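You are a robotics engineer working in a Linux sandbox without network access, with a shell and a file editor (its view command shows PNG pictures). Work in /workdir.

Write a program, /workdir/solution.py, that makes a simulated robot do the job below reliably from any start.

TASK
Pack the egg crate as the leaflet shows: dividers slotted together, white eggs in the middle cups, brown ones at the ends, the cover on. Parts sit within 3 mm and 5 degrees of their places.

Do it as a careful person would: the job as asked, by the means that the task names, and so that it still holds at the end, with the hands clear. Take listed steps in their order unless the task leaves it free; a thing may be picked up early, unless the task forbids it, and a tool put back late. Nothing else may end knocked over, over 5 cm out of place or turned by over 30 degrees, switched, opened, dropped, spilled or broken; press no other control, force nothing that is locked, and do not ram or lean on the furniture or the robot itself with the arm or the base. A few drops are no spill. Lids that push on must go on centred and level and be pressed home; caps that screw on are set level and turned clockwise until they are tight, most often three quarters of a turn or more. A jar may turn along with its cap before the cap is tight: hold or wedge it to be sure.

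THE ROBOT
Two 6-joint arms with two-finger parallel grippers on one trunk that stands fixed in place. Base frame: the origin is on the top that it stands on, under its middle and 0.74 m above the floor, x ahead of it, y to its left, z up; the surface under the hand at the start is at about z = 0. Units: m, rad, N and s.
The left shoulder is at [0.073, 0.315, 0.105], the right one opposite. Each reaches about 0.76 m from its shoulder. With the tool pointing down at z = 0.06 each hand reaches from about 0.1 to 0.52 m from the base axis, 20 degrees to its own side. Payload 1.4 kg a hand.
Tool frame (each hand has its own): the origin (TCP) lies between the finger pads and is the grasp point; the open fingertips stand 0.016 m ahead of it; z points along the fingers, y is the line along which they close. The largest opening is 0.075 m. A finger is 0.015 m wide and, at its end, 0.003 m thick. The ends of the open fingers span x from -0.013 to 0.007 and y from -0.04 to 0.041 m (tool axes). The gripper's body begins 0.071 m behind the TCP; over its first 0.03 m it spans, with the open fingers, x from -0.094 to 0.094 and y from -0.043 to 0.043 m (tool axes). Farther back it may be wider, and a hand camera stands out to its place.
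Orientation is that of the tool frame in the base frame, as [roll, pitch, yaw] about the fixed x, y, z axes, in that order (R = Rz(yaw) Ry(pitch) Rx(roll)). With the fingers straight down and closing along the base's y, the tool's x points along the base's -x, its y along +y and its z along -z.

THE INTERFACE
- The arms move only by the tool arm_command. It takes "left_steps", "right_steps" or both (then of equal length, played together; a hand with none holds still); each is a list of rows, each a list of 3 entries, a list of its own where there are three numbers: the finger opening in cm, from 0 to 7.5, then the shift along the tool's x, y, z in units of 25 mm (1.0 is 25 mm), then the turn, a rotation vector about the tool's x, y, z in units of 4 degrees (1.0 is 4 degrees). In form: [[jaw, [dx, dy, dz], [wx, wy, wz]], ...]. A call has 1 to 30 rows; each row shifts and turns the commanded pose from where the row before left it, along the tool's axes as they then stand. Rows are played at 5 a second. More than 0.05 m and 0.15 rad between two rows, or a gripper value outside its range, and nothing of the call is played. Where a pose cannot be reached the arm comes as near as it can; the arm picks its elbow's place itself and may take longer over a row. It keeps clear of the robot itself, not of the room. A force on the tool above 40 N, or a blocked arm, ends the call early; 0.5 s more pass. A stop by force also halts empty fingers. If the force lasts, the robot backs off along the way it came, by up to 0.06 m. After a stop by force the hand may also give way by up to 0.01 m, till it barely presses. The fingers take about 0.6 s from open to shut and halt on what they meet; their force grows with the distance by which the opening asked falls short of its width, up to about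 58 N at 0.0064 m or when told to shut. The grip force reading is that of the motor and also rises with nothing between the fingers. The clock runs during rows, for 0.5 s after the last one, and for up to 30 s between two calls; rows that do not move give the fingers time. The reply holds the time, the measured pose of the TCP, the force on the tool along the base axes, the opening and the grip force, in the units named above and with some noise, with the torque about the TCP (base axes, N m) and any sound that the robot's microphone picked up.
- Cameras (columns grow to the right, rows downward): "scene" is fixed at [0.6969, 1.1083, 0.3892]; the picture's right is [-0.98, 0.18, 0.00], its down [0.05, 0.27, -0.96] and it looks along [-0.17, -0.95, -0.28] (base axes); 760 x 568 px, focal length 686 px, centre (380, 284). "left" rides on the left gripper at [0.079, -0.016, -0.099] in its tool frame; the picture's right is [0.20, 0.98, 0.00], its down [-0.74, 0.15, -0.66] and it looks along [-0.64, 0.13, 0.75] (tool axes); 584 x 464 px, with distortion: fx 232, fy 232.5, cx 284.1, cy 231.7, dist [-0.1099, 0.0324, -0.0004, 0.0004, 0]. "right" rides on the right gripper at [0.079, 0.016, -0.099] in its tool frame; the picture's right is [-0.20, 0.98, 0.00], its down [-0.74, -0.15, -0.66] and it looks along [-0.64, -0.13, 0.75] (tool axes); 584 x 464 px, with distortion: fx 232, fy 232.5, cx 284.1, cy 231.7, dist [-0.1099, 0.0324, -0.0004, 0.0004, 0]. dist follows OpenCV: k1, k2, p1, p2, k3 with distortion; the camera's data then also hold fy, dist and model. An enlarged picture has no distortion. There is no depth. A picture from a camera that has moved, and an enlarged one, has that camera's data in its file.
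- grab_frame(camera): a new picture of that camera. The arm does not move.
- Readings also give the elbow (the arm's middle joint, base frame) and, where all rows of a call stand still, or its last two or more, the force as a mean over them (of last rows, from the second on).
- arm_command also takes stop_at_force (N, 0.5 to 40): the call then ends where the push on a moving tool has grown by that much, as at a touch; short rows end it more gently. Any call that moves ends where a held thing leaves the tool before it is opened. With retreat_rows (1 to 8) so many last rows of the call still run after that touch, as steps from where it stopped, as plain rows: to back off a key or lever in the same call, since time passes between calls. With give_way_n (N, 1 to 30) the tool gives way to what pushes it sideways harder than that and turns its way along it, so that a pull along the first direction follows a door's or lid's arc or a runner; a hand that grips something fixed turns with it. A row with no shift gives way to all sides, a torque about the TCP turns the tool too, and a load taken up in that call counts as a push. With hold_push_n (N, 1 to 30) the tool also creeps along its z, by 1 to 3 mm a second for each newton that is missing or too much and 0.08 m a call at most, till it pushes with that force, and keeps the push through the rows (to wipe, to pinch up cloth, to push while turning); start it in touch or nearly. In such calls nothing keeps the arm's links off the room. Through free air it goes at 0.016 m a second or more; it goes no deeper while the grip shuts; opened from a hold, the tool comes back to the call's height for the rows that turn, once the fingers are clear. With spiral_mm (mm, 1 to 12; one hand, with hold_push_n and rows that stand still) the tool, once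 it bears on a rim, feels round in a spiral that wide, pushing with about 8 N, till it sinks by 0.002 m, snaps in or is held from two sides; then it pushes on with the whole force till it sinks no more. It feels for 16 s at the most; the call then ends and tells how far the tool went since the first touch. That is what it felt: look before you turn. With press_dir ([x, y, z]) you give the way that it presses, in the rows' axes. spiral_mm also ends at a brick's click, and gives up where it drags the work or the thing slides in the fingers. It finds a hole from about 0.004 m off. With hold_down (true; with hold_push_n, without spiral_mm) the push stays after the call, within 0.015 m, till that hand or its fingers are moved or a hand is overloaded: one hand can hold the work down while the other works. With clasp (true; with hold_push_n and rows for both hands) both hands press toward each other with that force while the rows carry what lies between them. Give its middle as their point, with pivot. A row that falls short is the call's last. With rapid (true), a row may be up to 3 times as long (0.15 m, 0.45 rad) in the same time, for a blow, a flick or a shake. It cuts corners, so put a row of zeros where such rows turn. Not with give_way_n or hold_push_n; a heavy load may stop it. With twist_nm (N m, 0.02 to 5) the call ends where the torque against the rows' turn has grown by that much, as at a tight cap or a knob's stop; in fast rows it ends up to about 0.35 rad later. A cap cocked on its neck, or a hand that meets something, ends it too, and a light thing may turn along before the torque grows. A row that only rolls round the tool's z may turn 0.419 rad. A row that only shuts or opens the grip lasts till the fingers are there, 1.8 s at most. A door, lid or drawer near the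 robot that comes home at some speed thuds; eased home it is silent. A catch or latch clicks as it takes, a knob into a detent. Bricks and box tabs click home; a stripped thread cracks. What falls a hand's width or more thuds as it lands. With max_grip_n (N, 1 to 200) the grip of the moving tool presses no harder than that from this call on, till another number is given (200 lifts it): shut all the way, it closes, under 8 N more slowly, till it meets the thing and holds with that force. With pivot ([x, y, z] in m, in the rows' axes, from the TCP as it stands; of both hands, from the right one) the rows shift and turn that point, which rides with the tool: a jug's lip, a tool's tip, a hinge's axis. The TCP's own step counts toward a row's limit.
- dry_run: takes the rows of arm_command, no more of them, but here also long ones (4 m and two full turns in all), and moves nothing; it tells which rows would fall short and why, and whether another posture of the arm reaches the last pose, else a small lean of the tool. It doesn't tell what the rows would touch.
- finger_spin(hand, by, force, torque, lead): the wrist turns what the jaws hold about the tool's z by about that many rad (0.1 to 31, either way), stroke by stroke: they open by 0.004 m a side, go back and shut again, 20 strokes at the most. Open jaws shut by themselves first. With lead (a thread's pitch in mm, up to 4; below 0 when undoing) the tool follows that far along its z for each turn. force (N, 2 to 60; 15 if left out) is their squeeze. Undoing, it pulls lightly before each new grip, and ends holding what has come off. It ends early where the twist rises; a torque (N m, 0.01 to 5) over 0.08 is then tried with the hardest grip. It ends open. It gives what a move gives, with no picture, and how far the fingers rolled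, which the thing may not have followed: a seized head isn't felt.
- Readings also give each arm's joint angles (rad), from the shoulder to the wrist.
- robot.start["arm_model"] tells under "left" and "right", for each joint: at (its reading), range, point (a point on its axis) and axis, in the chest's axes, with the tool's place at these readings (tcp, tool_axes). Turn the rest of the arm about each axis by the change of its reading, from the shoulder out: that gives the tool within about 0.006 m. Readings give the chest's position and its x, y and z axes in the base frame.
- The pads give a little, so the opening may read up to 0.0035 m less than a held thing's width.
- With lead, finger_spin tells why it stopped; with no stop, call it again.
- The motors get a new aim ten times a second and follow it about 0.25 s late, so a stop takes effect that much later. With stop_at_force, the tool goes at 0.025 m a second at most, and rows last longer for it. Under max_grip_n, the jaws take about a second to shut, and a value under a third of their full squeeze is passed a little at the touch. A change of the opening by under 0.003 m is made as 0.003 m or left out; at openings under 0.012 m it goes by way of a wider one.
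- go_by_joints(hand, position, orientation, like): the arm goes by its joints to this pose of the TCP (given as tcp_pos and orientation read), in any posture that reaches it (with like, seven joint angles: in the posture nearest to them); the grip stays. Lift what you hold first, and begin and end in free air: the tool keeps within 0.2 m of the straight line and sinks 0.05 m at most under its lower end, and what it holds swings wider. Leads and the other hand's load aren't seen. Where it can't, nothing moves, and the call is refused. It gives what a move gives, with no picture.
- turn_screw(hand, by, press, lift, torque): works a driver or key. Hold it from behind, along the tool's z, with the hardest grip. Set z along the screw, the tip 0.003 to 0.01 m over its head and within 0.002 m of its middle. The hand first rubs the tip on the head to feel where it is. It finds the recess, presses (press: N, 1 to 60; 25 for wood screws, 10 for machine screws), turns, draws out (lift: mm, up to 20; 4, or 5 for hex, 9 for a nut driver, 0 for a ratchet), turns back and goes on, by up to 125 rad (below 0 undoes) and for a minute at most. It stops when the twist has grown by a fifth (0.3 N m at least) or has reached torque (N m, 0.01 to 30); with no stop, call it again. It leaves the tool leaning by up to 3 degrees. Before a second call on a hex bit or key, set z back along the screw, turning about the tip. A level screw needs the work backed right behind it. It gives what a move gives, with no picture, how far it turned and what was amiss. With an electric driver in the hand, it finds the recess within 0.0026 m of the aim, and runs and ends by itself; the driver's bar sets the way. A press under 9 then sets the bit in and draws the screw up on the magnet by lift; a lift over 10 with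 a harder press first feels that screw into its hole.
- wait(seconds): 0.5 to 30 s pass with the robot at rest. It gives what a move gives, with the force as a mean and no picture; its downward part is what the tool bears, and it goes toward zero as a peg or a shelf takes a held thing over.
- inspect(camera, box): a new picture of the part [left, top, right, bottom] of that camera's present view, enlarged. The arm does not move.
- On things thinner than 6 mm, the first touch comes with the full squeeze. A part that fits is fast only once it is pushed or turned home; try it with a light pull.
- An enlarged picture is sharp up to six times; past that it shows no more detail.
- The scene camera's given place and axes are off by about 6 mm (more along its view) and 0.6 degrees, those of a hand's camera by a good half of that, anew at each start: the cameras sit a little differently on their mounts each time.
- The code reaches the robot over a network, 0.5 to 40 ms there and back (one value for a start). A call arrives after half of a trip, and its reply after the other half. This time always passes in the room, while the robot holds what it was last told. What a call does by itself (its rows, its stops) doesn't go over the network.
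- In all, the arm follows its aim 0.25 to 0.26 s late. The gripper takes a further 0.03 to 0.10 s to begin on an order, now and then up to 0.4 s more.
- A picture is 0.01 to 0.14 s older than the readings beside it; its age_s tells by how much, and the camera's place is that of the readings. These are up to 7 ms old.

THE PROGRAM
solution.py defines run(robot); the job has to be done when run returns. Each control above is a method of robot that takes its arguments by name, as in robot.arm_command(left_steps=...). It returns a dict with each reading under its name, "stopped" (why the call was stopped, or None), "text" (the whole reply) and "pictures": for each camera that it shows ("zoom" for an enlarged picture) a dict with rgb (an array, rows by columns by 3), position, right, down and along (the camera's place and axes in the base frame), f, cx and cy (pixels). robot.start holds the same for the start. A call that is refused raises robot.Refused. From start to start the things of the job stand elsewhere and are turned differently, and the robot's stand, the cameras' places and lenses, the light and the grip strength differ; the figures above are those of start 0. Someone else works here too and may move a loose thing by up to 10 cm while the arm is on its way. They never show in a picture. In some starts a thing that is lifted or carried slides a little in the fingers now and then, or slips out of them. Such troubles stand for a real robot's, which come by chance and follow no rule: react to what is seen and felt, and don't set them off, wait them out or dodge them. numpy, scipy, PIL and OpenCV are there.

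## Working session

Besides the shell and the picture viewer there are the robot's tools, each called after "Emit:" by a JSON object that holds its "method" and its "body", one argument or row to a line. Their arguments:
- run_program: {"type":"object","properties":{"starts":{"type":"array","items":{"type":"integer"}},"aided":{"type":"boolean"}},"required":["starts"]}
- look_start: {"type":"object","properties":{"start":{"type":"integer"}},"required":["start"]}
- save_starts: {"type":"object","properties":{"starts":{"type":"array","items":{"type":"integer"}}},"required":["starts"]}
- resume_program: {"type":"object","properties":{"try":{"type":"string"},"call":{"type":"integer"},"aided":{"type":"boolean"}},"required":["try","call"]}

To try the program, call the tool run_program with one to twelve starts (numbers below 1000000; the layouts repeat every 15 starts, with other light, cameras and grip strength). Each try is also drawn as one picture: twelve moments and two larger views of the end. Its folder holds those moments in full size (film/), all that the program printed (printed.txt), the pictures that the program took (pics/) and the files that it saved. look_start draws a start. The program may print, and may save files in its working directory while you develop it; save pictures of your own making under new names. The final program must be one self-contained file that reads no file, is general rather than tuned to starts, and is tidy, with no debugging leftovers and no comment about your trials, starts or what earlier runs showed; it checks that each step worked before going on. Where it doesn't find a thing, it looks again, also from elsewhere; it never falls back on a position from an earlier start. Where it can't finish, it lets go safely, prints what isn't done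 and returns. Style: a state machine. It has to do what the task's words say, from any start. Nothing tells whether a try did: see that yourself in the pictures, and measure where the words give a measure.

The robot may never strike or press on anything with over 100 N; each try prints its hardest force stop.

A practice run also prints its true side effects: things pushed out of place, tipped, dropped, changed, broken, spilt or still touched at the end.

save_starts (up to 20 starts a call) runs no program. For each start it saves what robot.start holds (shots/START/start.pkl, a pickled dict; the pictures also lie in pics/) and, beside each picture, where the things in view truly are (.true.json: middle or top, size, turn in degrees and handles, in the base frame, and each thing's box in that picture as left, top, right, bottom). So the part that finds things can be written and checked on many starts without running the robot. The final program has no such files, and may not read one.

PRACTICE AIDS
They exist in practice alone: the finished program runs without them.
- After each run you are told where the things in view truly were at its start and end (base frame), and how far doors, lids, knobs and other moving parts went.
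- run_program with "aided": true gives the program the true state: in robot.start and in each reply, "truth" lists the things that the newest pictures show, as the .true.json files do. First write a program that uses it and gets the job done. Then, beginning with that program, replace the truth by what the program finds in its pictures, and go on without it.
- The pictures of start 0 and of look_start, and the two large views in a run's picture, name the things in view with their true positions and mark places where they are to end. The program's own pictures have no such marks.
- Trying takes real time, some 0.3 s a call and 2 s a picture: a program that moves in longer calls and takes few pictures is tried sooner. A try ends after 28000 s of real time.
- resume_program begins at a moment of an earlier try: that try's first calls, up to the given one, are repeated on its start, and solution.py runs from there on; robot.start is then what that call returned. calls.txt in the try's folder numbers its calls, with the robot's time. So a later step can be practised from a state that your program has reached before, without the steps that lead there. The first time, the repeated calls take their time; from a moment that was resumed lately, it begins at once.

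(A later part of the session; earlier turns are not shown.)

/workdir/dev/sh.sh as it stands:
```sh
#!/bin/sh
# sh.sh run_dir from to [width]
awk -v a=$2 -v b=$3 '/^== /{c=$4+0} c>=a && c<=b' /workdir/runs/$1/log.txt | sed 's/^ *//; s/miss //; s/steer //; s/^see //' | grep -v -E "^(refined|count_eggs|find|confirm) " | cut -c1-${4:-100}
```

```bash
cd /workdir; cat src/11_plan* src/12_scout*
```

```text
# ---------------------------------------------------------------- choosing holds

class Handling:
    """One way to take a kind of thing. `holds` are tool poses in its frame, each with a cost; `turns` are
    the turns that leave the thing looking the same."""

    def __init__(self, holds, turns, width, opening, release, force, lift, least=1 * MM):
        self.holds, self.costs = np.array([T for T, _ in holds]), np.array([cost for _, cost in holds])
        self.turns = np.array([flat(0, 0, 2 * math.pi * k / turns) for k in range(turns)])
        self.width, self.opening, self.release = width, opening, release
        self.force, self.lift, self.least = force, lift, least

    def lift_for(self, place):
        return 85 * MM if place.kind == "cover" else self.lift


def pinch(tip, R):
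    """The tool pose with these axes whose fingertips reach down to this point."""
    return pose(R, tip - R[:, 2] * TIP + Z * 6 * MM * abs(R[2, 0]))


def egg_holds(sideways=0.0, cost=0.0):
    """Across the widest part of the shell, from above to well below it."""
    holds = []
    for tilt in np.arange(-90, 131, 10) * DEG:
        R = down(0, tilt)
        holds.append((pose(R, mm(0, sideways, 3.5) - R @ mm(-3.5, 0, 8)), cost))
    return holds


def tilts(low, high):
    return np.arange(low, high + 1, 5) * DEG


BY_EDGE = Handling([(pinch(mm(x, 0, 13), down(0, tilt)), abs(x) / 125)
                    for tilt in tilts(-15, 45) for x in (0, -8, 8, -15, 15)], 2, 4 * MM, 34 * MM, 12 * MM, 200, 55 * MM)
BY_SHELL = Handling(egg_holds(), 24, 43 * MM, 60 * MM, 52 * MM, 14, 55 * MM)
BY_SHELL_TIGHTLY = Handling(egg_holds(cost=1), 24, 43 * MM, 50 * MM, 50 * MM, 14, 55 * MM, least=-4 * MM)
BY_HANDLE, BY_HANDLE_FROM_AFAR = (
    Handling([(pinch(mm(x, 0, z), down(0, tilt)), abs(x) / 40) for tilt in steep for x in offsets],
             2, 16 * MM, 44 * MM, 40 * MM, 200, 45 * MM)
    for steep, offsets, z in ((tilts(-20, 35), (0, 8, -8), 75), (tilts(0, 70), (0, -8, -20), 78)))
BY_END = Handling([(pinch(mm(x, y, 50), down(math.pi / 2, tilt)), 1.5)
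                   for tilt in tilts(0, 55) for x in (-101.5, 101.5) for y in (-34, -28, -22, 30, 38)],
                  2, 6 * MM, 30 * MM, 26 * MM, 200, 40 * MM, least=3 * MM)
BY_SLAT = Handling([(pinch(mm(x, 0, 58), down(0, tilt)), 0.6 + abs(x) / 60)
                    for tilt in tilts(0, 65) for x in (-50, -62, -74)], 2, 26 * MM, 48 * MM, 44 * MM, 200, 40 * MM, least=3 * MM)
BY_SIDE = Handling([(pinch(mm(x, y, 56), down(0, tilt)), 1.8 + abs(x) / 100)
                    for tilt in tilts(0, 65) for x in (0, -25, -50) for y in (-63.5, 63.5)],
                   2, 22 * MM, 44 * MM, 40 * MM, 200, 40 * MM, least=3 * MM)
# The first ways bring a thing to its goal; the others will do to bring it nearer.
HANDLINGS = {"long": [BY_EDGE], "short": [BY_EDGE], "white": [BY_SHELL, BY_SHELL_TIGHTLY], "brown": [BY_SHELL, BY_SHELL_TIGHTLY],
             "cover": [BY_HANDLE, BY_HANDLE_FROM_AFAR, BY_SLAT, BY_END, BY_SIDE]}
# Under this cost no other way is looked for.
EASY = 2.2


def leans(thing):
    """The ways in which a thing may rest on its way, the upright one first: an egg may lean in a cup."""
    angles = np.array([0, 15, -15, 30, -30, 45, -45] if thing.name in EGGS else [0]) * DEG
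    return [leaning(turn(Y * lean)) for lean in angles]


class Plan:
    """Which arm takes which thing by which hold, and in which place and pose it leaves it."""

    def __init__(self, cost, arm, thing, handling, hold, place, rest):
        self.cost, self.arm, self.thing, self.handling, self.hold = cost, arm, thing, handling, hold
        self.origin, self.place, self.rest = thing.T, place, rest


def cheapest(plans):
    return min((plan for plan in plans if plan and np.isfinite(plan.cost)), key=lambda plan: plan.cost, default=None)


class Planner:
    """Rates tool poses by the room that the joints and the hand have there."""

    def __init__(self, world):
        self.world, self.failed = world, []

    def rate(self, arm, tools, width, lift, bodies, least, enough=8 * MM, pivot=None):
        """The cost of coming down to each of these tool poses; infinite where it can't be done."""
        shape, tools = tools.shape[:-2], tools.reshape(-1, 4, 4)
        q = arm.joints(tools)
        cost, some = np.full(len(tools), np.inf), np.flatnonzero(slack(q) > 0.06)
        cost[some] = 2 * np.maximum(0, 0.45 - slack(q[some])) + 0.15 * np.abs(q[some, 4:]).sum(1)
        cost[some] += 3 * np.maximum(0, STRETCHED + 0.25 - q[some, 2])
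        cost[some] += 0.6 * np.maximum(0, np.arccos(-tools[some, 2, 2].clip(-1, 1)) - 10 * DEG)
        for T in self.failed:
            miss = ((tools[some] - T) * (0.2, 0.2, 0.2, 1)).reshape(-1, 16)
            cost[some] += 0.4 * np.exp(-(miss ** 2).sum(1) / (60 * MM) ** 2)
        tight, bodies = np.zeros(len(tools)), [*bodies, PARKED[-arm.side]]
        for height in (0, 20 * MM, lift):
            if len(some):
                raised = arm.hovering(tools[some], height, pivot)
                clear = arm.clearance(raised, width, bodies, cap=enough + height / 2)
                tight[some] = np.maximum(tight[some], 1 - (clear - height / 4) / enough)
                fits = (clear > least) & (slack(arm.joints(raised)) > 0.03)
                cost[some[~fits]], some = np.inf, some[fits]
        return (cost + tight).reshape(shape)

    def put_costs(self, arm, thing, handling, holds, place):
        """The cost of putting the thing in a place, for each of the holds and each of its turns."""
        tools, middle = place.T @ handling.turns @ holds[:, None], place.T[:3, 3]
        least, bodies = min(handling.least, 0.0) / 4 + 0.5 * MM, self.world.standing(thing)
        cost = self.rate(arm, tools, handling.release, handling.lift_for(place), bodies, least, pivot=middle)
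        return cost + np.linalg.norm(middle - shoulder(arm.side))

    def pick_costs(self, arm, thing, T, handling):
        """The cost of taking a thing at pose T, for each of the holds and each of its turns."""
        tools = T @ handling.turns @ handling.holds[:, None]
        bodies = self.world.standing(thing) + [Body(thing.shape, T)] * (thing is self.world.cover)
        return self.rate(arm, tools, handling.opening, handling.lift, bodies, handling.least) + 4 * tools[..., 2, 1] ** 2

    def plan(self, thing, T, handlings, places, lean=np.eye(4)):
        """The cheapest way to take a thing from pose T to one of these places, each given with a cost."""
        plans = []
        for arm, handling in itertools.product(self.world.arms, handlings):
            pick = self.pick_costs(arm, thing, T, handling)
            some = np.flatnonzero(np.isfinite(pick).any(1))
            for place, extra in places if len(some) else ():
                put = self.put_costs(arm, thing, handling, lean @ handling.holds[some], place)
                total = handling.costs[some] + pick[some].min(1) + put.min(1) + extra
                k = total.argmin()
                hold = handling.turns[pick[some[k]].argmin()] @ handling.holds[some[k]]
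                plans.append(Plan(total[k], arm, thing, handling, hold, place, place.T @ handling.turns[put[k].argmin()] @ lean))
        return cheapest(plans)

    def can_take(self, thing):
        return any(np.isfinite(self.pick_costs(arm, thing, thing.T, handling)).any()
                   for arm in self.world.arms for handling in HANDLINGS[thing.name])

    def direct(self, thing, goals, T=None):
        """A plan that takes a thing straight to one of its goals, or None."""
        for handling in HANDLINGS[thing.name][:2 if thing.name in EGGS else 1]:
            if plan := self.plan(thing, thing.T if T is None else T, [handling], goals):
                return plan

    def by_way_of(self, thing, rests, goals):
        """A plan that takes a thing to one of these rests from which it can go on to a goal, or None.
        Its cost is that of both moves."""
        plans = []
        for lean in leans(thing):
            left = rests
            while plan := self.plan(thing, thing.T, HANDLINGS[thing.name], left, lean):
                if onward := self.direct(thing, goals, plan.rest):
                    plan.cost += onward.cost + 0.5
                    plans.append(plan)
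                    break
                left = [rest for rest in left if rest[0] is not plan.place]
        return cheapest(plans)

    def seat(self, arm, handling, places):
        """The best of these places for the load as it lies in the hand and the turn that it gets there, or None."""
        hold, options = inv(arm.load.offset), []
        squared = flat(0, 0, math.atan2(hold[0, 1], hold[1, 1]) * (arm.load.name in EGGS))
        for n, lean in enumerate(leans(arm.load)):
            for place, extra in places:
                costs = self.put_costs(arm, arm.load, handling, (lean @ squared @ hold)[None], place)[0]
                options.append((costs.min() + extra + (n and 1.5 + n / 10), place, handling.turns[costs.argmin()] @ lean @ squared))
            cost, place, spin = min(options, key=lambda option: option[0])
            if cost < EASY:
                break
        return (place, spin) if np.isfinite(cost) else None

    # ---- the cover, where it stands too far away

    def table_spots(self, views, count=40):
        """Places for the cover, each with a cost, that show as bare table and are in easy reach."""
        world, cover = self.world, self.world.cover
        grid = np.stack(np.meshgrid(np.arange(0.1, 1.0, 0.01), np.arange(-0.9, 1.1, 0.01), 0.0, indexing="ij"), -1)[:, :, 0]
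        bare, bodies = np.zeros(grid.shape[:2], bool), world.standing(cover)
        for view in views:
            bare |= Tones(view, world.occluders(view)).bare(grid)
        bare = cv2.morphologyEx(bare.astype(np.uint8), cv2.MORPH_CLOSE, np.ones((3, 3))) > 0
        bare |= np.all(np.abs(apply(inv(cover.T), grid)) < mm(125, 95, 50), axis=-1)
        for body in bodies:
            bare &= body.distance(grid + Z * 4 * MM, 30 * MM) > 25 * MM
        spots = np.array([flat(x, y, yaw) for x, y, _ in grid[::3, ::3][bare[::3, ::3]] for yaw in np.arange(12) * 15 * DEG])
        outline = np.array([(x, y, 0, 1) for x in np.linspace(-0.105, 0.105, 9) for y in np.linspace(-0.075, 0.075, 7)])
        cells = np.round(((spots @ outline.T)[:, :2].swapaxes(1, 2) - grid[0, 0, :2]) / 0.01).astype(int)
        cells = np.clip(cells + 1, 0, bare.shape)
        spots = spots[np.pad(bare[:-1, :-1], 1)[cells[..., 0], cells[..., 1]].all(1)]
        tools = spots[:, None] @ BY_HANDLE.turns @ pinch(mm(0, 0, 115), down(0, 15 * DEG))
        ease = np.max([slack(arm.joints(tools)).max(1) for arm in world.arms], axis=0)
        costs = np.linalg.norm(spots[:, :3, 3] - cover.at, axis=1) + 3 * np.maximum(0, 0.4 - ease)
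        chosen = []
        for k in np.argsort(costs):
            if ease[k] > 0.15 and len(chosen) < count and all(distance_between(spots[k], spots[i]) > 70 * MM for i in chosen):
                chosen.append(k)
        return [(Place(Table, "spot", spots[k]), costs[k]) for k in chosen]

    def hook(self):
        """An arm, its tool's pose on the cover and a pull that draws the cover nearer."""
        world, cover, options = self.world, self.world.cover, []
        bodies = world.standing(cover)
        outline = apply(cover.T, cover.shape.points[cover.shape.points[:, 2] < 10 * MM])
        tips = apply(cover.T, [mm(x, s * y, z) for x in range(-80, 81, 20) for y in (18, 24, 32) for s in (-1, 1)
                               for z in (59, 62, 65)])
        for arm, aside in itertools.product(world.arms, (0, 20 * DEG, -20 * DEG)):
            toward = unit(turn(Z * aside) @ (shoulder(arm.side) - cover.at) * (1, 1, 0))
            ways = [(tilt, roll) for tilt in tilts(20, 70) for roll in (0, -math.pi / 2, math.pi / 2)]
            axes = [down(math.atan2(-toward[1], -toward[0]), tilt) @ turn(Z * roll) for tilt, roll in ways]
            tools = np.array([[pose(R, tip - R[:, 2] * TIP) for R in axes] for tip in tips])
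            cost = self.rate(arm, tools, 0.0, 40 * MM, bodies + [cover.body()], 0.0, enough=4 * MM)
            cost += [tilt + 0.1 * abs(roll) for tilt, roll in ways]
            cost += 8 * np.abs(np.cross(tips - cover.at, toward)[:, 2:]) + 120 * tips[:, 2:] + abs(aside)
            tools, cost = tools[np.isfinite(cost)], cost[np.isfinite(cost)]
            for length in mm(30, 50, 70) if len(tools) else ():
                if min(body.distance(outline + toward * length, 30 * MM).min() for body in bodies) < 12 * MM:
                    break
                catches = arm.clearance(pose(p=toward * 18 * MM) @ tools, 0.0, [cover.body()]) < 0
                total = np.where(catches, cost, np.inf) + self.rate(arm, pose(p=toward * length) @ tools, 0.0, 40 * MM, bodies, 6 * MM)
                options.append((total.min() - 15 * length, arm, inv(cover.T) @ tools[total.argmin()], toward * length))
        best = min(options, key=lambda option: option[0], default=[np.inf])
        if not np.isfinite(best[0]):
            raise Setback("the cover is out of reach")
        return best[1:]


# ---------------------------------------------------------------- going to look

# Arms and headings (in degrees) from which the table is looked over.
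LOOKOUTS = ((0, -15), (0, -65), (1, 60), (0, 35), (1, 5), (1, 110), (1, -50), (0, 85), (0, -110))
# A point beyond the open fingers that the hand's camera sees well.
BEFORE_THE_HAND = mm(-15, 0, 133)
ELBOW_ROOM = 60 * MM


class Scout:
    """Takes the hands to where they work, or to where their cameras see what is needed."""

    def __init__(self, world, survey):
        self.world, self.survey = world, survey

    def raise_arm(self, arm, heading=None, tilt=20 * DEG, back=0.45):
        """Brings the hand high over its own base, looking toward a heading; tells whether it could."""
        heading = inverse_kinematics(arm.read, arm.side)[0] if heading is None else heading
        tilt = tilt if self.world.leaflet.known else max(tilt, 35 * DEG)
        posture = np.array([heading, -back, math.pi - tilt - CRANK - 1.42 + back, 1.42, 0, 0])
        return arm.travel(arm.true_for(forward_kinematics(posture, arm.side)[0]), self.world.obstacles(arm))

    def reach(self, arm, goal):
        """Takes a hand to a pose, the other arm making room if it has to; tells whether there was a way."""
        world, other = self.world, self.world.other(arm)
        tools = np.array([shifted(goal, Z * height) for height in (ELBOW_ROOM, -ELBOW_ROOM / 2)])
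        room = arm.clearance(tools, WIDEST, other.bodies(ARM_SPACING), arm.load_points(), ELBOW_ROOM, table=False).min()
        if room >= ELBOW_ROOM and arm.travel(goal, world.obstacles(arm)):
            return True
        self.raise_arm(other, other.side * 60 * DEG, 40 * DEG, back=0.0)
        return arm.travel(goal, world.obstacles(arm))

    def views(self, first=None):
        """View after view of the table: from where the cameras are, then from the lookouts."""
        world = self.world
        if first is not None:
            yield world.picture(first.camera)
        yield world.picture(world.scene)
        for tilt, (index, heading) in itertools.product((20, 42, 0), LOOKOUTS):
            arm = world.arms[index]
            if arm.at[2] < 0.2:
                self.raise_arm(arm)
            if self.raise_arm(arm, (heading + tilt - 20) * DEG, tilt * DEG):
                yield world.picture(arm.camera)

    def views_toward(self, thing):
        """Views of the table between a thing and the nearer arm."""
        world = self.world
        arm = min(world.arms, key=lambda arm: np.linalg.norm(thing.at - shoulder(arm.side)))
        toward = thing.at - shoulder(arm.side)
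        for aside in (0, 35 * DEG * arm.side):
            if self.raise_arm(arm, math.atan2(toward[1], toward[0]) + aside, 8 * DEG):
                view = world.picture(arm.camera)
                for other in (world.crate, world.rack):
                    world.observe(view, other)
                yield view
        yield world.picture(world.scene)

    def visit(self, thing, middle, count):
        """Takes a hand in turn to so many places from which it sees a thing from different sides."""
        world, options, sides = self.world, [], []
        bodies = world.standing(thing, *world.contents(thing))
        for arm, tilt in itertools.product(world.arms, (25 * DEG, 10 * DEG, 40 * DEG)):
            yaws = np.arange(24) * 15 * DEG
            tools = np.array([pose(down(yaw, tilt), middle) @ pose(p=-BEFORE_THE_HAND) for yaw in yaws])
            room = np.minimum(slack(arm.joints(tools)), 0.4)
            for k in np.flatnonzero((room > 0.12) & (arm.clearance(tools, WIDEST, [*world.standing(), PARKED[-arm.side]]) > 28 * MM)):
                if in_sight((tools[k] @ arm.camera.mount.value)[:3, 3], middle, bodies):
                    options.append((abs(tilt - 25 * DEG) - room[k] + 0.3 * (arm.side < 0), yaws[k], arm, tools[k]))
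        while options and len(sides) < count:
            def cost(option):
                alike = [math.cos(option[1] - side) ** 2 for side in sides]
                return option[0] + 1.5 * (max(alike) if sides else -abs(math.sin(option[1] - usual)) / 2)

            usual = math.atan2(*np.mean([(math.sin(o[1]), math.cos(o[1])) for o in options], axis=0))
            _, yaw, arm, tool = options.pop(int(np.argmin([cost(option) for option in options])))
            arm.jaw = WIDEST
            if self.reach(arm, tool):
                sides.append(yaw)
                yield arm
            else:
                options = [option for option in options if option[2] is not arm or math.cos(option[1] - yaw) < 0.8]

    def examine(self, egg):
        """Finds out from two sides how an egg rests, and in which cup if in any."""
        world, holder, views = self.world, egg.holder, 0
        guesses = Stance.all_at(egg.at, holder is not Table)
        for arm in self.visit(egg, egg.at, 2):
            if holder is not Table:
                self.survey.follow(world.picture(arm.camera), holder, dim=True)
            view, views = world.picture(arm.camera, Body(BALL, egg.T), 35 * MM), views + 1
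            others, stray = world.occluders(view, egg), 9 * MM if holder is Table else 4 * MM
            for guess in guesses:
                guess.T = pose(guess.T[:3, :3], egg.at)
            guesses = [guess.refined(view, egg.shape, others, stray) for guess in guesses]
            best = max(guesses, key=lambda guess: guess.merit)
            egg.put(holder, inv(holder.T) @ best.T, turned(best.doubt + spread(mm(4, 4, 0), 2 * DEG), inv(holder.T)))
            if best.support < 0.45 * views:
                egg.found = False
                raise Setback(f"the {egg.name} egg isn't where it was")
        self.survey.strays.discard(egg)
        for cup in world.cups + world.goals:
            if cup.holder is holder and cup.kind in EGGS and np.linalg.norm((cup.T[:3, 3] - egg.at)[:2]) < 14 * MM:
                axes = egg.offset[:3, :3]
                egg.put(holder, cup.offset @ leaning(axes), spread(1.5 * MM, 4 * DEG), cup)
```

```bash
cd /workdir; cat src/13_hands* src/14_job*
```

```text
# ---------------------------------------------------------------- taking and putting

# How a thing may lie in the fingers when they have shut, and how it may slide later; about the TCP.
GRIPPED = {"flat": spread(mm(1, 0.3, 1), np.array([0.6, 0.7, 0.3]) * DEG), "round": spread(mm(1, 0.5, 1), 2 * DEG)}
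SLID = {"flat": spread(mm(4, 0.3, 4), np.array([1, 5, 1]) * DEG), "round": spread(mm(4, 0.5, 4), 8 * DEG)}
KNOCKED, TILTED = spread(mm(3, 3, 4), 6 * DEG), spread(1 * MM, 8 * DEG)
JOSTLED = resting(1 * MM, 0.3 * DEG)
# The height over its seat at which a thing may first touch, and how widely it feels round when blocked.
ENTRY = {"long": 19 * MM, "short": 26 * MM, "cover": 20 * MM}
DITHER = {"long": (0.7 * MM, 0.3 * MM, 0.22 * DEG), "short": (0.7 * MM, 0.3 * MM, 0.33 * DEG),
          "cover": (3.5 * MM, 3.5 * MM, 1.2 * DEG)}
PUSH, MOST_BLOCKS = 3 * MM, 12
# The rows of a peck, sideways and upward. The swing to one side takes up the joints' play alike each time.
PECK = [mm(0, side, up) for side, up in ((0, 17), (2.5, 17), (2.5, 17), (0, 17), (0, 13), (0, 9), (0, 5), (0, 2), (0, 0), (0, 0))]


def build(thing):
    return "round" if thing.name in EGGS else "flat"


def slide(load):
    """How a thing may have slid in the fingers, along the base axes."""
    return turned(about(SLID[build(load)], load.offset[:3, 3]), load.holder.T)


def misfit(thing, place):
    """The distance and the angle by which a thing is off a place."""
    off = inv(place.T) @ thing.T
    spin = 0 if thing.name in EGGS else abs(math.remainder(yaw_of(off), math.pi))
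    return np.linalg.norm(off[:3, 3]), max(angle(off[:3, 2], Z), spin)


def sits(thing, place):
    distance, tilt = misfit(thing, place)
    return distance < 2.6 * MM and tilt < 3.5 * DEG


class Hands:
    """Takes things up and puts them down, looking as it goes."""

    def __init__(self, world, survey, scout):
        self.world, self.survey, self.scout = world, survey, scout

    def look(self, camera, *things, enlarge=False, dim=True):
        """Measures these things in a new view; it is a setback if one has gone, or doesn't show in good light."""
        world, things = self.world, [thing for thing in things if thing is not Table]
        view = world.picture(camera, Body(Group([thing.body() for thing in things]), np.eye(4)) if enlarge else None)
        for thing in things:
            if thing in world.arms:
                world.observe(view, thing)
                continue
            if thing.holder in world.arms:
                world.observe(view, thing, 0.42, slide(thing))
                continue
            if thing in world.large and thing.holder is Table:
                seen = self.survey.follow(view, thing, dim)
            elif thing.name in DIVIDERS and thing.holder is world.crate:
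                # Deep in its grooves it shows too little to be missed; only a clear fit counts.
                seen = world.observe(view, thing, 0.5, turned(ASKEW, thing.T)) or None
            elif thing.name in DIVIDERS:
                seen = world.observe(view, thing, 0.42, turned(ASKEW, thing.T))
                thing.found = seen is not False or dim
            else:
                seen = world.observe(view, thing, 0.35, KNOCKED)
                thing.found = seen is not False or thing is world.cover
            if not thing.found or seen is False and not dim:
                raise Setback(f"the {thing.name} one isn't where it was")

    def glance(self, egg):
        """Adds the scene camera's view of an egg, whose tilt toward the hand's camera hardly shows in that."""
        world = self.world
        world.observe(world.picture(world.scene, egg.body()), egg, 0.6, TILTED)

    def hover(self, arm, goal, *things):
        """Goes to a pose that goes with these things, and sees to it that it still does."""
        planned = goal()
        if not self.scout.reach(arm, planned):
            raise Setback(f"the {arm.name} arm finds no free way")
        self.look(arm.camera, *things, dim=False)
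        if distance_between(planned, goal()) > 25 * MM:
            raise Setback("things have moved")
        arm.settle(goal(), 3.5 * MM, 1.2 * DEG, 2)

    def lift(self, arm, height):
        arm.move(arm.hovering(arm.T, height)[0], 12 * MM)

    def holds(self, arm, handling):
        return max(handling.width - 5 * MM, 0.4 * MM) < arm.width < handling.width + 4 * MM

    def take(self, plan):
        arm, thing, handling = plan.arm, plan.thing, plan.handling

        def above(height):
            return arm.hovering(thing.T @ plan.hold, height)[0]

        if thing.name in EGGS and angle(thing.T[:3, 2], Z) > 5 * DEG:
            self.glance(thing)
        arm.jaw = handling.opening
        self.hover(arm, lambda: above(handling.lift), arm, thing.holder, thing)
        arm.move(above(2 * MM))
        self.look(arm.camera, thing.holder, thing)
        arm.settle(above(0), 1.2 * MM, 0.7 * DEG, 4)
        # Shutting centres the thing, and squares it if it is flat.
        off = gap(np.eye(4), inv(arm.T) @ above(0)) * ((1, 0, 1, 0, 1, 0) if build(thing) == "flat" else (1, 0, 1, 1, 1, 1))
        in_hand = nudged(np.eye(4), off) @ inv(plan.hold)
        arm.grip(0, handling.force)
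        if not self.holds(arm, handling):
            arm.grip(handling.opening)
            thing.loosen(turned(ASKEW, thing.T) if thing.name in DIVIDERS else KNOCKED)
            raise Setback(f"the grip on the {thing.name} one failed")
        thing.put(arm, in_hand, about(GRIPPED[build(thing)], in_hand[:3, 3]))
        arm.load = thing
        self.lift(arm, handling.lift + 5 * MM)
        if not self.holds(arm, handling):
            raise Setback(f"the {thing.name} one slipped")
        self.look(arm.camera, thing)

    def put(self, plan, place, spin):
        """Puts the load in a place. Where it doesn't go in, the hand looks anew at how it holds it."""
        world, arm, load, handling, holder = self.world, plan.arm, plan.thing, plan.handling, place.holder
        entry = ENTRY.get(place.kind, 4 * MM)

        def above(height):
            return arm.hovering(place.T @ spin @ inv(load.offset), height, place.T[:3, 3])[0]

        self.hover(arm, lambda: above(handling.lift_for(place)), holder, *[load] * (load.name in EGGS))
        if load.name in EGGS:
            self.glance(load)
        else:
            # The hand's camera sees only the near part of a large load, and that nearly edge on.
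            self.look(world.scene, holder, load, enlarge=True)
            self.look(arm.camera, load)
        arm.move(above(entry + 5 * MM), 12 * MM)
        arm.settle(above(entry + 5 * MM), 1.5 * MM, 0.5 * DEG, 2)
        self.look(arm.camera, holder, *[load] * (load.name not in DIVIDERS))
        if not self.holds(arm, handling):
            raise Setback(f"the {load.name} one slipped")
        leeway = 15 * MM if holder is Table else 4 * MM
        if not (self.peck(arm, place, spin) if place.kind in ENTRY else self.set_down(arm, place.T @ spin, leeway)):
            self.lift(arm, handling.lift_for(place))
            load.loosen(slide(load))
            if holder is world.crate:
                holder.loosen(JOSTLED)
            raise Setback(f"the {load.name} one doesn't go in")
        arm.load = None
        world.seat(load, place, place.offset @ spin, placed=True)
        arm.grip(handling.release)
        self.lift(arm, handling.lift)
        self.look(arm.camera, holder, load)

    def put_back(self, plan):
        """Sets the load down where it was taken, or else where it is."""
        arm = plan.arm
        arm.travel(arm.hovering(plan.origin @ inv(plan.thing.offset), plan.handling.lift)[0], self.world.obstacles(arm))
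        self.set_down(arm, shifted(plan.thing.T, Z * (plan.origin[2, 3] - plan.thing.at[2])), 15 * MM, 40)
        arm.load, plan.thing.found = None, False
        arm.grip(plan.handling.opening)
        self.lift(arm, plan.handling.lift)

    def steer(self, arm, miss, drop):
        """The aim that corrects this much of the load's pose and lies so far under the hand."""
        load = arm.load
        aim = nudged(arm.aim, gap(arm.T, nudged(load.T, miss * (1, 1, 0, 1, 1, 1)) @ inv(load.offset)))
        aim[2, 3] = arm.read[2, 3] - drop
        return aim

    def set_down(self, arm, seat, leeway, steps=8):
        """Lowers the load until it bears lightly; tells whether that is within the leeway of its seat."""
        stalls = 0
        for _ in range(steps):
            before = arm.load.at[2]
            aim = self.steer(arm, 0.6 * gap(arm.load.T, seat), 6.5 * MM)
            arm.play([between(arm.aim, aim, 0.5), aim, aim])
            stalls = stalls + 1 if before - arm.load.at[2] < 1.2 * MM else 0
            if stalls and arm.load.at[2] - seat[2, 3] < (4 * MM if stalls < 3 else leeway):
                arm.rise(3 * MM)
                return True
        return False

    def peck(self, arm, place, spin):
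        """Lowers the load into a narrow seat in light pushes. Where it is blocked, the hand looks how far off
        it is, lifts it and comes down anew; if that doesn't help it feels round as well."""
        world, load, seat = self.world, arm.load, place.T @ spin
        aside, lag, blocks, stuck = np.eye(4), 1.5 * MM, 0, False
        lowest = load.at[2] - seat[2, 3]
        while blocks <= MOST_BLOCKS:
            miss, rows = 0.5 * gap(load.T, seat @ aside), [Z * 1.2 * MM, 0, 0]
            if stuck:
                place.holder.loosen(JOSTLED / 9)
                world.observe(world.picture(arm.camera), place.holder, 0.3)
                seat, before = place.T @ spin, aside
                aside = flat(*DRAWS[blocks, :3] * DITHER[load.name] * np.clip((blocks - 2) / 6, 0, 1))
                miss = (0.65 * gap(load.T, seat @ before) + gap(seat @ before, seat @ aside)) * (1, 1, 0, 0, 0, 1)
                rows = PECK @ seat[:3, :3].T
            push = PUSH if 11 * MM < lowest < 23 * MM else 2 * PUSH
            aim = self.steer(arm, miss, load.at[2] - seat[2, 3] - lowest + push + lag)
            arm.play([shifted(aim, row) for row in rows])
            height = load.at[2] - seat[2, 3]
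            sunk, lowest = lowest - height, min(lowest, height)
            stuck = sunk < 1.2 * MM
            if height < (4 * MM if stuck else -1 * MM):
                arm.rise(arm.read[2, 3] - arm.aim[2, 3] - lag)
                return True
            if height > 18.5 * MM and lag < 5 * MM:
                lag, stuck = min(lag + 0.7 * max(push - sunk, 0), 5 * MM), False
            blocks += stuck
        return False

    def drag(self, arm, hook, pull):
        """Hooks the shut fingers into the cover's top and draws it nearer."""
        cover = self.world.cover

        def above(height):
            return arm.hovering(cover.T @ hook, height)[0]

        arm.jaw = 0.0
        self.hover(arm, lambda: above(40 * MM), cover)
        arm.move(above(18 * MM))
        self.look(arm.camera, cover)
        arm.settle(above(18 * MM), 1.5 * MM, 1 * DEG, 3)
        arm.move(above(0), 6 * MM)
        arm.settle(above(0), 2 * MM, 1.5 * DEG, 2)
        start = arm.at
        arm.shift(np.r_[pull, 0, 0, 0], 6 * MM)
        cover.put(Table, shifted(cover.T, 0.85 * (arm.at - start) * (1, 1, 0)), resting(10 * MM, 6 * DEG))
        arm.shift(np.r_[-6 * MM * unit(pull), 0, 0, 0])
        self.lift(arm, 45 * MM)
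        self.look(arm.camera, cover)


# ---------------------------------------------------------------- the job

# Setbacks allowed since a thing last reached its goal: of one kind, and in all.
MOST_ALIKE, MOST_SETBACKS = 4, 10
MOST_STEPS, MOST_RESEATS = 300, 10


class Job:
    """The state machine: each state is a method that returns the next state."""

    def __init__(self, robot):
        self.world = World(robot)
        self.survey, self.planner = Survey(self.world), Planner(self.world)
        self.scout = Scout(self.world, self.survey)
        self.hands = Hands(self.world, self.survey, self.scout)
        self.plan, self.arm = None, None
        self.setbacks, self.unfound, self.reseats, self.inspected = [], None, 0, False

    def run(self):
        state = self.search
        for step in itertools.count():
            try:
                state = state()
            except (Setback, self.world.robot.Refused) as trouble:
                print(f"Setback: {trouble}.")
                self.setbacks.append(str(trouble))
                state = None if state == self.retire else self.recover
            if state is None:
                return self.report()
            if self.stalled(0 if state == self.choose else 2) or step > MOST_STEPS:
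                state = self.retire

    def stalled(self, grace):
        alike = max(map(self.setbacks.count, self.setbacks), default=0)
        return len(self.setbacks) > MOST_SETBACKS + grace or alike > MOST_ALIKE + grace

    def open_goals(self):
        return [goal for goal in self.world.goals if not self.fills(self.world.occupant(goal), goal)]

    def strays(self):
        return [egg for egg in self.world.named(*EGGS) if egg in self.survey.strays]

    def fills(self, thing, goal):
        return thing is not None and goal in self.world.goals and thing.name == goal.kind

    def free(self, places, thing):
        return [(place, 0.0) for place in places if place.kind in (thing.name, "egg" * (thing.name in EGGS))
                and self.world.occupant(place) is None]

    def plan_for(self, thing):
        """A plan that takes a thing to its goal, or to a rest from which it gets there more easily."""
        world, planner, goals = self.world, self.planner, self.free(self.world.goals, thing)
        plan = planner.direct(thing, goals)
        if plan and (plan.cost < EASY or thing.name not in EGGS):
            return plan
        rests = self.free(world.cups + world.slots, thing) + goals * (thing.name in EGGS)
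        if thing is world.cover and planner.can_take(thing):
            rests = planner.table_spots(self.scout.views_toward(thing))
        return cheapest([plan, planner.by_way_of(thing, rests, goals)])

    # ---- states

    def search(self):
        """Looks about until every thing is found, or there is nowhere left to look from."""
        for view in self.scout.views(self.arm):
            self.survey.take_in(view)
            if not self.survey.missing():
                break
        self.unfound = self.survey.missing()
        for thing in self.world.named(*DIVIDERS):
            self.judge(thing)
        return self.choose

    def choose(self):
        """Decides on the next thing to move, in the leaflet's order."""
        world, goals = self.world, self.open_goals()
        if self.arm and self.arm.load:
            return self.put
        if not goals:
            return self.retire
        if self.survey.missing() != self.unfound:
            return self.search
        if not world.crate.known:
            self.unfound = None
            raise Setback("the crate isn't found")
        kind = goals[0].kind
        if kind == "cover" and not self.inspected:
            return self.inspect
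        if kind in EGGS and self.strays():
            return self.examine
        things = [thing for thing in world.named(*(EGG_COUNT if kind in EGGS else [kind]))
                  if thing.known and not self.fills(thing, thing.place)]
        things.sort(key=lambda thing: (thing.place is not None, thing.name != "white"))
        for thing in things:
            self.plan = self.plan_for(thing)
            if self.plan:
                return self.take
        if kind == "cover" and things:
            return self.drag
        self.unfound = None
        raise Setback(f"no {kind} one can be brought to its place")

    def examine(self):
        egg = self.strays()[0]
        self.scout.examine(egg)
        self.judge(egg)
        return self.choose

    def take(self):
        self.arm = self.plan.arm
        try:
            self.hands.take(self.plan)
        except Setback:
            self.planner.failed.append(self.plan.thing.T @ self.plan.hold)
            raise
        return self.put

    def put(self):
        world, arm, handling, load = self.world, self.arm, self.plan.handling, self.arm.load
        places = [(self.plan.place, 0.0)] + [(place, 2.0) for place, _ in self.free(world.goals, load) if self.plan.place in world.goals]
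        places += [(place, 6.0) for place, _ in self.free(world.cups + world.slots, load)]
        seat = self.planner.seat(arm, handling, [entry for entry in places if entry[0].holder.known])
        if seat is None:
            self.planner.failed.append(self.plan.origin @ self.plan.hold)
            self.hands.put_back(self.plan)
            raise Setback(f"there is no way to put the {load.name} one in")
        self.inspected &= load is world.cover
        self.hands.put(self.plan, *seat)
        self.judge(load)
        if self.fills(load, load.place):
            self.setbacks.clear()
        return self.choose

    def judge(self, thing):
        """Takes a thing's place from it if it doesn't sit well there, so that it is put in anew."""
        if thing.place in self.world.goals and not sits(thing, thing.place) and self.reseats < MOST_RESEATS:
            print(f"The {thing.name} one doesn't sit well.")
            thing.place, self.reseats = None, self.reseats + 1

    def drag(self):
        self.arm, hook, pull = self.planner.hook()
        self.hands.drag(self.arm, hook, pull)
        return self.choose

    def inspect(self):
        """Looks the packed crate over from two sides before the cover goes on."""
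        world, crate = self.world, self.world.crate
        for egg in world.named(*EGGS):
            egg.loosen(about(spread(0.0, 4 * DEG), -EGG_PIVOT))
        for self.arm in self.scout.visit(crate, crate.at + Z * 38 * MM, 2):
            self.hands.look(self.arm.camera, crate, *world.contents(crate), enlarge=True, dim=False)
        for thing in world.contents(crate):
            self.judge(thing)
        self.inspected = True
        return self.choose

    def recover(self):
        """Finds out what the hand still holds and gets it clear."""
        arm, backed = self.arm, [arm for arm in self.world.arms if arm.back_off()]
        if arm is not None:
            if arm.load and not self.hands.holds(arm, self.plan.handling):
                arm.load.put(Table, arm.load.T, np.eye(6))
                arm.load.found, arm.load = False, None
            if arm.at[2] < 0.12 and arm not in backed:
                self.hands.lift(arm, 50 * MM)
        return self.choose

    def retire(self):
        """Leaves the hands empty and clear."""
        if self.arm is not None:
            if self.arm.load:
                self.hands.put_back(self.plan)
            self.scout.raise_arm(self.arm)

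    def report(self):
        left = [goal.kind for goal in self.open_goals()]
        print(f"Not done: {', '.join(left)} not in place." if left else "The crate is packed.")


def run(robot):
    Job(robot).run()
```

```bash
cd /workdir; python3 dev/sum.py 37; sh dev/sh.sh 037_start37 150 262 130
```

```text
#### 037_start37
[[] leaf 5/0.7 cove 6/-0.1 crat 4/0.3 long 4/0.3 b4 b4 w4 w4 b5 b5] L:long/25 <13 pecks> L:short/15 <8 pecks> L:short/15 <9 pecks> L:white/10 DROP 
  *121 injected 1.* SEARCH@132 [[]] EXAM(w,board,egg,54/54.6) L:white/10 DROP 
  *140 injected 2.* SEARCH@151 [[]] EXAM(w,board,egg,55/54.5) L:white/5 
  *159 the right arm stopped: stopped in row 12 (right hand): the arm was blo* L:white/13 DROP 
  *161 injected 3.* SEARCH@174 [[]] EXAM(w,board,egg,66/51.7) L:white/24 DROP 
  *182 injected 4.* SEARCH@194 [[]] EXAM(w,board,None,88/87.1) L:white/2 DROP 
  *202 injected 5.* SEARCH@215 [[]] EXAM(w,board,None,85/85.4) R:white/45(SHELL_TIGHTLY 58,-43,26->egg 101,-55) 
  *226 !! right hand out of reach, approached as far as the arm can row 3 (ro* 
  *226 the right arm stopped: it fell short.* R:white/54(SHELL_TIGHTLY 56,-44,28->egg 98,-56) 
  *232 !! right hand out of reach, approached as far as the arm can row 28 (r* 
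  *232 the right arm stopped: it fell short.* R:white/46(SHELL_TIGHTLY 56,-44,28->egg 98,-56) 
  *235 !! right hand out of reach, approached as far as the arm can row 3 (ro* 
  *235 the right arm stopped: it fell short.* R:white/54(SHELL_TIGHTLY 56,-42,28->egg 97,-56) 
  *242 !! right hand out of reach, approached as far as the arm can row 3 (ro* 
  *242 the right arm stopped: it fell short.* R:white/48(SHELL_TIGHTLY 54,-42,28->egg 95,-56) J:white 
  *249 !! right hand out of reach, approached as far as the arm can row 1 (ro* 
  *249 the right arm stopped: it fell short.* 
  *253 Not done: brown, brown, white, white, brown, brown, cover not in place*
#### 037_start41
[[] leaf 5/-0.3 cove 2/-0.6 crat 3/-0.2 long 3/-0.1 b3 b3 w3 w3 b4 b4] L:long/15 <7 pecks> L:short/15 <8 pecks> L:short/15 <9 pecks> L:white/20 L:white/10 DROP 
  *127 injected 1.* SEARCH@137 [[]] EXAM(w,board,egg,59/59.1) L:white/19 DROP 
  *146 injected 2.* SEARCH@158 [[]] EXAM(w,,None,74/74.9) L:white/5(SHELL 224,70,21->egg 193,140) L:white/16 L:brown/10 DROP 
  *213 injected 3.* SEARCH@223 [[]] EXAM(b,board,egg,85/83.0) L:brown/10 
  *235 the right arm stopped: stopped in row 15 (right hand): the arm was blo* L:brown/10 L:brown/10 L:brown/20 DROP 
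  *282 injected 4.* SEARCH@294 [[]] EXAM(b,board,egg,17/20.4) L:brown/7(SHELL 135,201,39->egg 140,85) J:brown 
  *303 !! left hand out of reach, approached as far as the arm can row 4 (row* 
  *303 the left arm stopped: it fell short.* L:brown/9(SHELL 142,195,38->egg 140,85) 
  *309 !! left hand out of reach, approached as far as the arm can row 4 (row* 
  *309 the left arm stopped: it fell short.* L:brown/11(SHELL 142,195,38->egg 140,85) 
  *314 !! left hand out of reach, approached as far as the arm can row 1 (row* 
  *314 the left arm stopped: it fell short.* 
  *320 !! left hand out of reach, approached as far as the arm can row 1 (row* 
  *320 the left arm stopped: it fell short.* 
  *321 !! left hand out of reach, approached as far as the arm can row 1 (row* 
  *321 the left arm stopped: it fell short.* 
  *322 !! left hand out of reach, approached as far as the arm can row 1 (row* 
  *322 the left arm stopped: it fell short.* 
  *323 !! left hand out of reach, approached as far as the arm can row 2 (row* 
  *323 the left arm stopped: it fell short.* 
  *324 Not done: brown, brown, cover not in place.*
#### 037_start44
[[] leaf 3/-0.2 cove 4/0.2 crat 4/0.5 long 4/0.0 w4 b3 b3 w3 b5(tilt 81/84 h110) b2(tilt 92/84 h49)] L:long/25 <8 pecks> L:short/20 <10 pecks> L:short/15 <9 pecks> EXAM(b,,None,84/88.5) 
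  *128 the right arm stopped: it fell short.* 
  *130 the right arm stopped: it fell short.* 
  *131 the right arm stopped: it fell short.* 
  *132 the right arm stopped: it fell short.* 
  *134 the right arm stopped: it fell short.* 
  *136 Not done: brown, brown, white, white, brown, brown, cover not in place*
== recover call 151 cpu 41
== choose call 151 cpu 41
== search call 151 cpu 41
v54 left left: s0.82 n118 (0.1 -0.2 -0.2 | 0.04 0.12 0.06)
v54 left rack: s0.00 n0 (-0.5 0.5 0.7 | 0.02 -0.06 0.06)
v54 left board: s0.42 n62 (1.2 0.6 -0.7 | -0.58 -0.63 -0.09)
v54 left board wide: s0.44 n64 (1.6 1.0 -1.1 | -1.54 -0.58 -0.37)
v54 left crate: s0.93 n417 (-1.4 0.7 -0.6 | 0.19 0.50 0.13)
v54 left cover: s0.77 n92 (0.1 -0.2 -0.6 | -0.05 0.09 0.04)
v54 left leaflet: s0.98 n54 (0.3 -0.4 -0.7 | 0.13 -0.02 -0.20)
missing [] leaf 5/0.7 cove 6/-0.0 crat 3/0.4 long 231/-3.6 shor 269/86.4 shor 213/86.4 b4 b4 b5 b5 w7 w7(tilt 54/0 h137)
== choose call 153 cpu 46
== examine call 153 cpu 46
v56 left board: s0.68 n182 (-1.6 0.5 3.4 | 0.17 -0.02 0.15)
v58 left board: s0.62 n82 (0.9 1.3 -0.2 | -0.27 -0.84 -0.01)
EXAM white board egg TRUE d[ 2.24  2.61 -0.7 ] tilt 55 (est 54.5)
== choose call 159 cpu 52
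PLAN left white at [104.65 -61.6   38.01] BY_SHELL cost 2.57 tilt 5 -> white [417.12 207.38  40.78]
== take call 159 cpu 54
v60 scene white: s0.83 n35 (0.2 -0.1 0.9 | 0.44 -0.01 0.02)
GLANCE 54.6 -> TRUE d[ 3.73  0.15 -0.2 ] tilt 54 (est 54.9)
Setback: the right arm stopped: stopped in row 12 (right hand): the arm was blocked; the commanded pose is now the measured one.
== recover call 161 cpu 54
== choose call 161 cpu 54
PLAN left white at [104.73 -61.85  38.8 ] BY_SHELL cost 2.99 tilt 13 -> white [417.13 207.38  40.76]
== take call 161 cpu 56
v61 scene white: s0.93 n39 (0.1 0.2 0.1 | 0.35 0.13 0.20)
GLANCE 54.9 -> TRUE d[ 3.73  0.16 -0.17] tilt 54 (est 55.0)
v62 left left: s0.84 n117 (-0.0 0.1 0.0 | 0.04 0.01 0.06)
v62 left board: s0.68 n147 (-0.5 0.7 1.7 | -0.20 0.06 -0.31)
v62 left white: s1.00 n64 (0.4 0.9 0.0 | -1.51 -0.06 -0.09)
v63 left board: s0.67 n146 (1.0 0.1 0.0 | 0.05 0.27 -0.12)
v63 left white: s0.97 n62 (0.3 0.1 -0.7 | -1.65 0.13 0.16)
grip (0, 14) -> 41.4 10.1
DROP
Setback: injected 3.
== recover call 173 cpu 57
== choose call 174 cpu 57
== search call 174 cpu 57
v64 left left: s0.85 n103 (0.1 -0.1 -0.2 | 0.09 -0.02 0.06)
v64 left rack: s0.00 n0 (-0.0 0.1 -0.1 | -0.00 0.00 -0.00)
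v64 left board: s0.56 n123 (-0.4 -1.1 0.4 | -0.77 -0.43 -0.18)
v64 left board wide: s0.61 n132 (-0.6 -1.2 0.1 | -1.11 -0.96 0.06)
v64 left crate: s0.80 n48 (-0.1 -0.6 -1.0 | -0.28 -0.07 0.00)
v64 left cover: s0.00 n0 (0.0 0.1 -0.0 | 0.01 0.00 -0.01)
v64 left leaflet: s0.91 n145 (0.4 0.3 0.2 | 0.00 -0.10 -0.21)
missing [] leaf 5/0.7 cove 7/-0.0 crat 4/0.4 long 231/-3.6 shor 269/86.4 shor 212/86.4 b4 b4 b5 b5 w7 w6(tilt 57/0 h-75)
== choose call 176 cpu 61
== examine call 176 cpu 61
v66 left board: s0.72 n157 (1.4 -0.2 -1.9 | 0.21 0.05 0.34)
v68 left board: s0.57 n77 (-0.1 1.5 0.9 | 0.60 -0.97 -0.32)
EXAM white board egg TRUE d[ 6.4  -0.41 -0.9 ] tilt 66 (est 51.7)
== choose call 182 cpu 67
PLAN left white at [265.41   5.7   38.36] BY_SHELL cost 1.71 tilt 24 -> white [417.27 207.46  40.69]
== take call 182 cpu 67
v70 scene white: s0.87 n53 (0.7 -0.2 0.5 | -1.35 0.40 -1.77)
GLANCE 54.5 -> TRUE d[ 3.02  2.3  -0.25] tilt 55 (est 55.0)
v71 left left: s0.75 n106 (0.0 -0.1 0.0 | 0.02 0.06 0.03)
v71 left board: s0.71 n74 (2.0 -0.3 -0.4 | -0.63 -0.32 -0.15)
v71 left white: s0.95 n61 (-0.6 0.3 -0.5 | -0.27 0.40 -0.53)
v72 left board: s0.54 n50 (-0.6 -0.1 0.3 | -0.02 -0.27 -0.18)
v72 left white: s1.00 n50 (-0.1 -0.2 -0.5 | 0.23 -0.10 0.29)
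grip (0, 14) -> 41.9 10.9
DROP
Setback: injected 4.
== recover call 193 cpu 69
== choose call 194 cpu 69
== search call 194 cpu 69
v73 left left: s0.78 n112 (0.2 -0.1 0.1 | 0.04 -0.04 -0.02)
v73 left rack: s0.00 n0 (-0.6 0.5 0.5 | 0.01 -0.04 0.07)
v73 left board: s0.74 n100 (0.2 0.0 -1.4 | -0.24 -0.41 -0.18)
v73 left crate: s0.93 n421 (-1.2 0.6 -0.6 | 0.16 0.45 0.21)
v73 left cover: s0.85 n149 (-0.0 -0.1 -0.3 | 0.04 0.09 0.03)
v73 left leaflet: s0.94 n148 (0.8 -0.6 -1.0 | 0.21 -0.07 -0.09)
missing [] leaf 5/0.7 cove 7/-0.0 crat 4/0.4 long 231/-3.6 shor 269/86.4 shor 212/86.4 b4 b4 b5 b5 w9 w36(tilt 87/0 h139)
== choose call 196 cpu 73
== examine call 196 cpu 73
v75 left board: s0.65 n176 (0.1 1.3 3.5 | -0.08 0.32 -0.12)
v77 left board: s0.72 n142 (0.7 -0.1 -1.5 | -0.51 -0.36 -0.65)
EXAM white board None TRUE d[3.08 2.38 0.4 ] tilt 88 (est 87.1)
== choose call 202 cpu 80
PLAN left white at [108.6  -60.36  38.13] BY_SHELL cost 1.80 tilt 2 -> white [417.4  207.49  40.68]
== take call 202 cpu 80
v79 scene white: s0.89 n41 (-2.4 1.0 0.7 | 15.54 -1.22 -11.48)
GLANCE 51.7 -> TRUE d[4.1  0.61 0.16] tilt 66 (est 60.3)
v80 left left: s0.91 n122 (0.1 0.0 -0.1 | 0.13 0.02 0.01)
v80 left board: s0.72 n177 (-2.6 1.1 1.3 | 0.09 0.43 -0.10)
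v80 left white: s0.97 n62 (0.4 0.1 -0.5 | 2.81 -3.32 -4.67)
v81 left board: s0.73 n168 (-0.2 0.8 1.2 | 0.04 0.12 -0.07)
v81 left white: s0.91 n58 (0.4 0.1 -0.6 | 1.47 -1.46 -3.05)
grip (0, 14) -> 41.8 11.4
DROP
Setback: injected 5.
== recover call 214 cpu 81
== choose call 215 cpu 81
== search call 215 cpu 81
v82 left left: s0.84 n107 (0.1 -0.2 -0.2 | 0.05 0.01 0.02)
v82 left rack: s0.00 n0 (0.0 0.2 0.1 | 0.02 -0.01 -0.01)
v82 left board: s0.68 n200 (1.5 -1.4 -0.4 | -0.31 -0.00 0.19)
v82 left crate: s0.88 n91 (-0.7 0.0 -1.1 | -0.29 -0.11 0.13)
v82 left cover: s0.00 n0 (-0.2 0.3 0.4 | -0.02 -0.05 0.02)
v82 left leaflet: s0.93 n155 (0.7 -0.4 -2.1 | 0.20 0.26 -0.41)
missing [] leaf 5/0.6 cove 7/-0.0 crat 4/0.4 long 231/-3.6 shor 268/86.4 shor 212/86.4 b4 b4 b5 b5 w36(tilt 87/0 h140) w40(tilt 92
== choose call 217 cpu 85
== examine call 217 cpu 85
v84 left board: s0.80 n208 (-1.7 -1.1 -0.6 | -0.26 -0.10 -0.20)
v86 right board: s0.74 n128 (-13.8 9.0 11.2 | 3.23 1.51 -3.45)
EXAM white board None TRUE d[-0.79  0.08 -2.48] tilt 85 (est 85.4)
== choose call 226 cpu 92
PLAN right white at [ 58.21 -42.92  25.52] BY_SHELL_TIGHTLY cost 8.80 tilt 45 -> egg [101.36 -55.38  38.2 ]
== take call 226 cpu 95
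v88 scene white: s0.92 n33 (1.0 -0.1 2.3 | 0.11 0.13 1.65)
GLANCE 85.4 -> TRUE d[-0.53 -1.08 -0.41] tilt 85 (est 85.1)
v89 right right: s0.98 n83 (6.2 1.5 3.1 | -0.13 -0.49 -0.37)
v89 right board: s0.95 n83 (-3.0 -2.0 3.5 | 0.89 -0.26 -0.99)
v89 right white: s0.96 n53 (1.2 1.0 -0.6 | -0.90 -1.09 -0.43)
!! right hand out of reach, approached as far as the arm can row 3 (row 3: the arm would meet the robot's body; short by 0.01 m an
Setback: the right arm stopped: it fell short.
== recover call 231 cpu 96
== choose call 232 cpu 96
PLAN right white at [ 56.34 -43.67  27.59] BY_SHELL_TIGHTLY cost 8.96 tilt 54 -> egg [ 98.05 -56.19  38.3 ]
== take call 232 cpu 99
v90 scene white: s0.89 n31 (-0.4 0.3 -0.1 | 0.03 -0.08 0.71)
GLANCE 85.0 -> TRUE d[-3.88 -1.57 -0.46] tilt 83 (est 85.0)
!! right hand out of reach, approached as far as the arm can row 28 (row 28: joint 6 at its end (1 is at the shoulder); short by 0
Setback: the right arm stopped: it fell short.
== recover call 234 cpu 102
== choose call 235 cpu 102
PLAN right white at [ 56.12 -43.57  27.54] BY_SHELL_TIGHTLY cost 9.23 tilt 46 -> egg [ 98.02 -56.18  38.32]
== take call 235 cpu 104
v91 scene white: s0.83 n30 (-0.3 0.2 -0.1 | 0.22 -0.01 0.49)
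GLANCE 85.0 -> TRUE d[-3.98 -2.52 -0.49] tilt 83 (est 85.0)
v92 right right: s0.85 n70 (0.6 -0.2 0.5 | -0.04 -0.37 -0.04)
v92 right board: s0.98 n87 (1.6 -2.0 1.2 | 0.23 -0.18 -0.80)
v92 right white: s0.96 n54 (1.8 1.4 0.2 | 0.28 -1.25 0.60)
!! right hand out of reach, approached as far as the arm can row 3 (row 3: the arm would meet the robot's body; short by 0.009 m a
Setback: the right arm stopped: it fell short.
== recover call 241 cpu 105
== choose call 242 cpu 105
PLAN right white at [ 56.16 -42.32  27.68] BY_SHELL_TIGHTLY cost 9.44 tilt 54 -> egg [ 97.28 -55.87  38.37]
== take call 242 cpu 107
v93 scene white: s0.64 n23 (-0.3 0.3 -0.2 | 5.71 5.01 0.33)
v93 scene white wide: s0.81 n29 (-0.2 0.2 -0.5 | 7.07 4.46 3.99)
GLANCE 85.5 -> TRUE d[-4.92 -3.26 -0.41] tilt 85 (est 85.2)
v94 right right: s0.80 n117 (-0.4 -0.4 0.1 | -0.19 0.14 0.26)
v94 right board: s0.81 n142 (-5.6 -4.1 2.7 | 0.11 -0.12 -1.44)
v94 right white: s0.86 n42 (-0.4 0.9 1.0 | -1.28 0.34 0.79)
!! right hand out of reach, approached as far as the arm can row 3 (row 3: the arm would meet the robot's body; short by 0.016 m a
Setback: the right arm stopped: it fell short.
== recover call 248 cpu 110
== choose call 249 cpu 110
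PLAN right white at [ 54.29 -41.97  27.73] BY_SHELL_TIGHTLY cost 9.98 tilt 48 -> egg [ 95.39 -55.83  38.34]
== take call 249 cpu 112
v95 scene white: s0.22 n8 (-0.0 0.1 -0.0 | 0.01 -0.29 -0.09)
v95 scene white wide: s0.80 n28 (-0.4 0.6 -1.6 | -5.63 -5.77 9.47)
JUMP white
GLANCE 85.0 -> TRUE d[-8.37 -5.18 -0.61] tilt 83 (est 84.6)
!! right hand out of reach, approached as far as the arm can row 1 (row 1: joint 1 at its end (1 is at the shoulder); short by 0.0
Setback: the right arm stopped: it fell short.
== recover call 252 cpu 115
== retire call 253 cpu 115
Not done: brown, brown, white, white, brown, brown, cover not in place.
```

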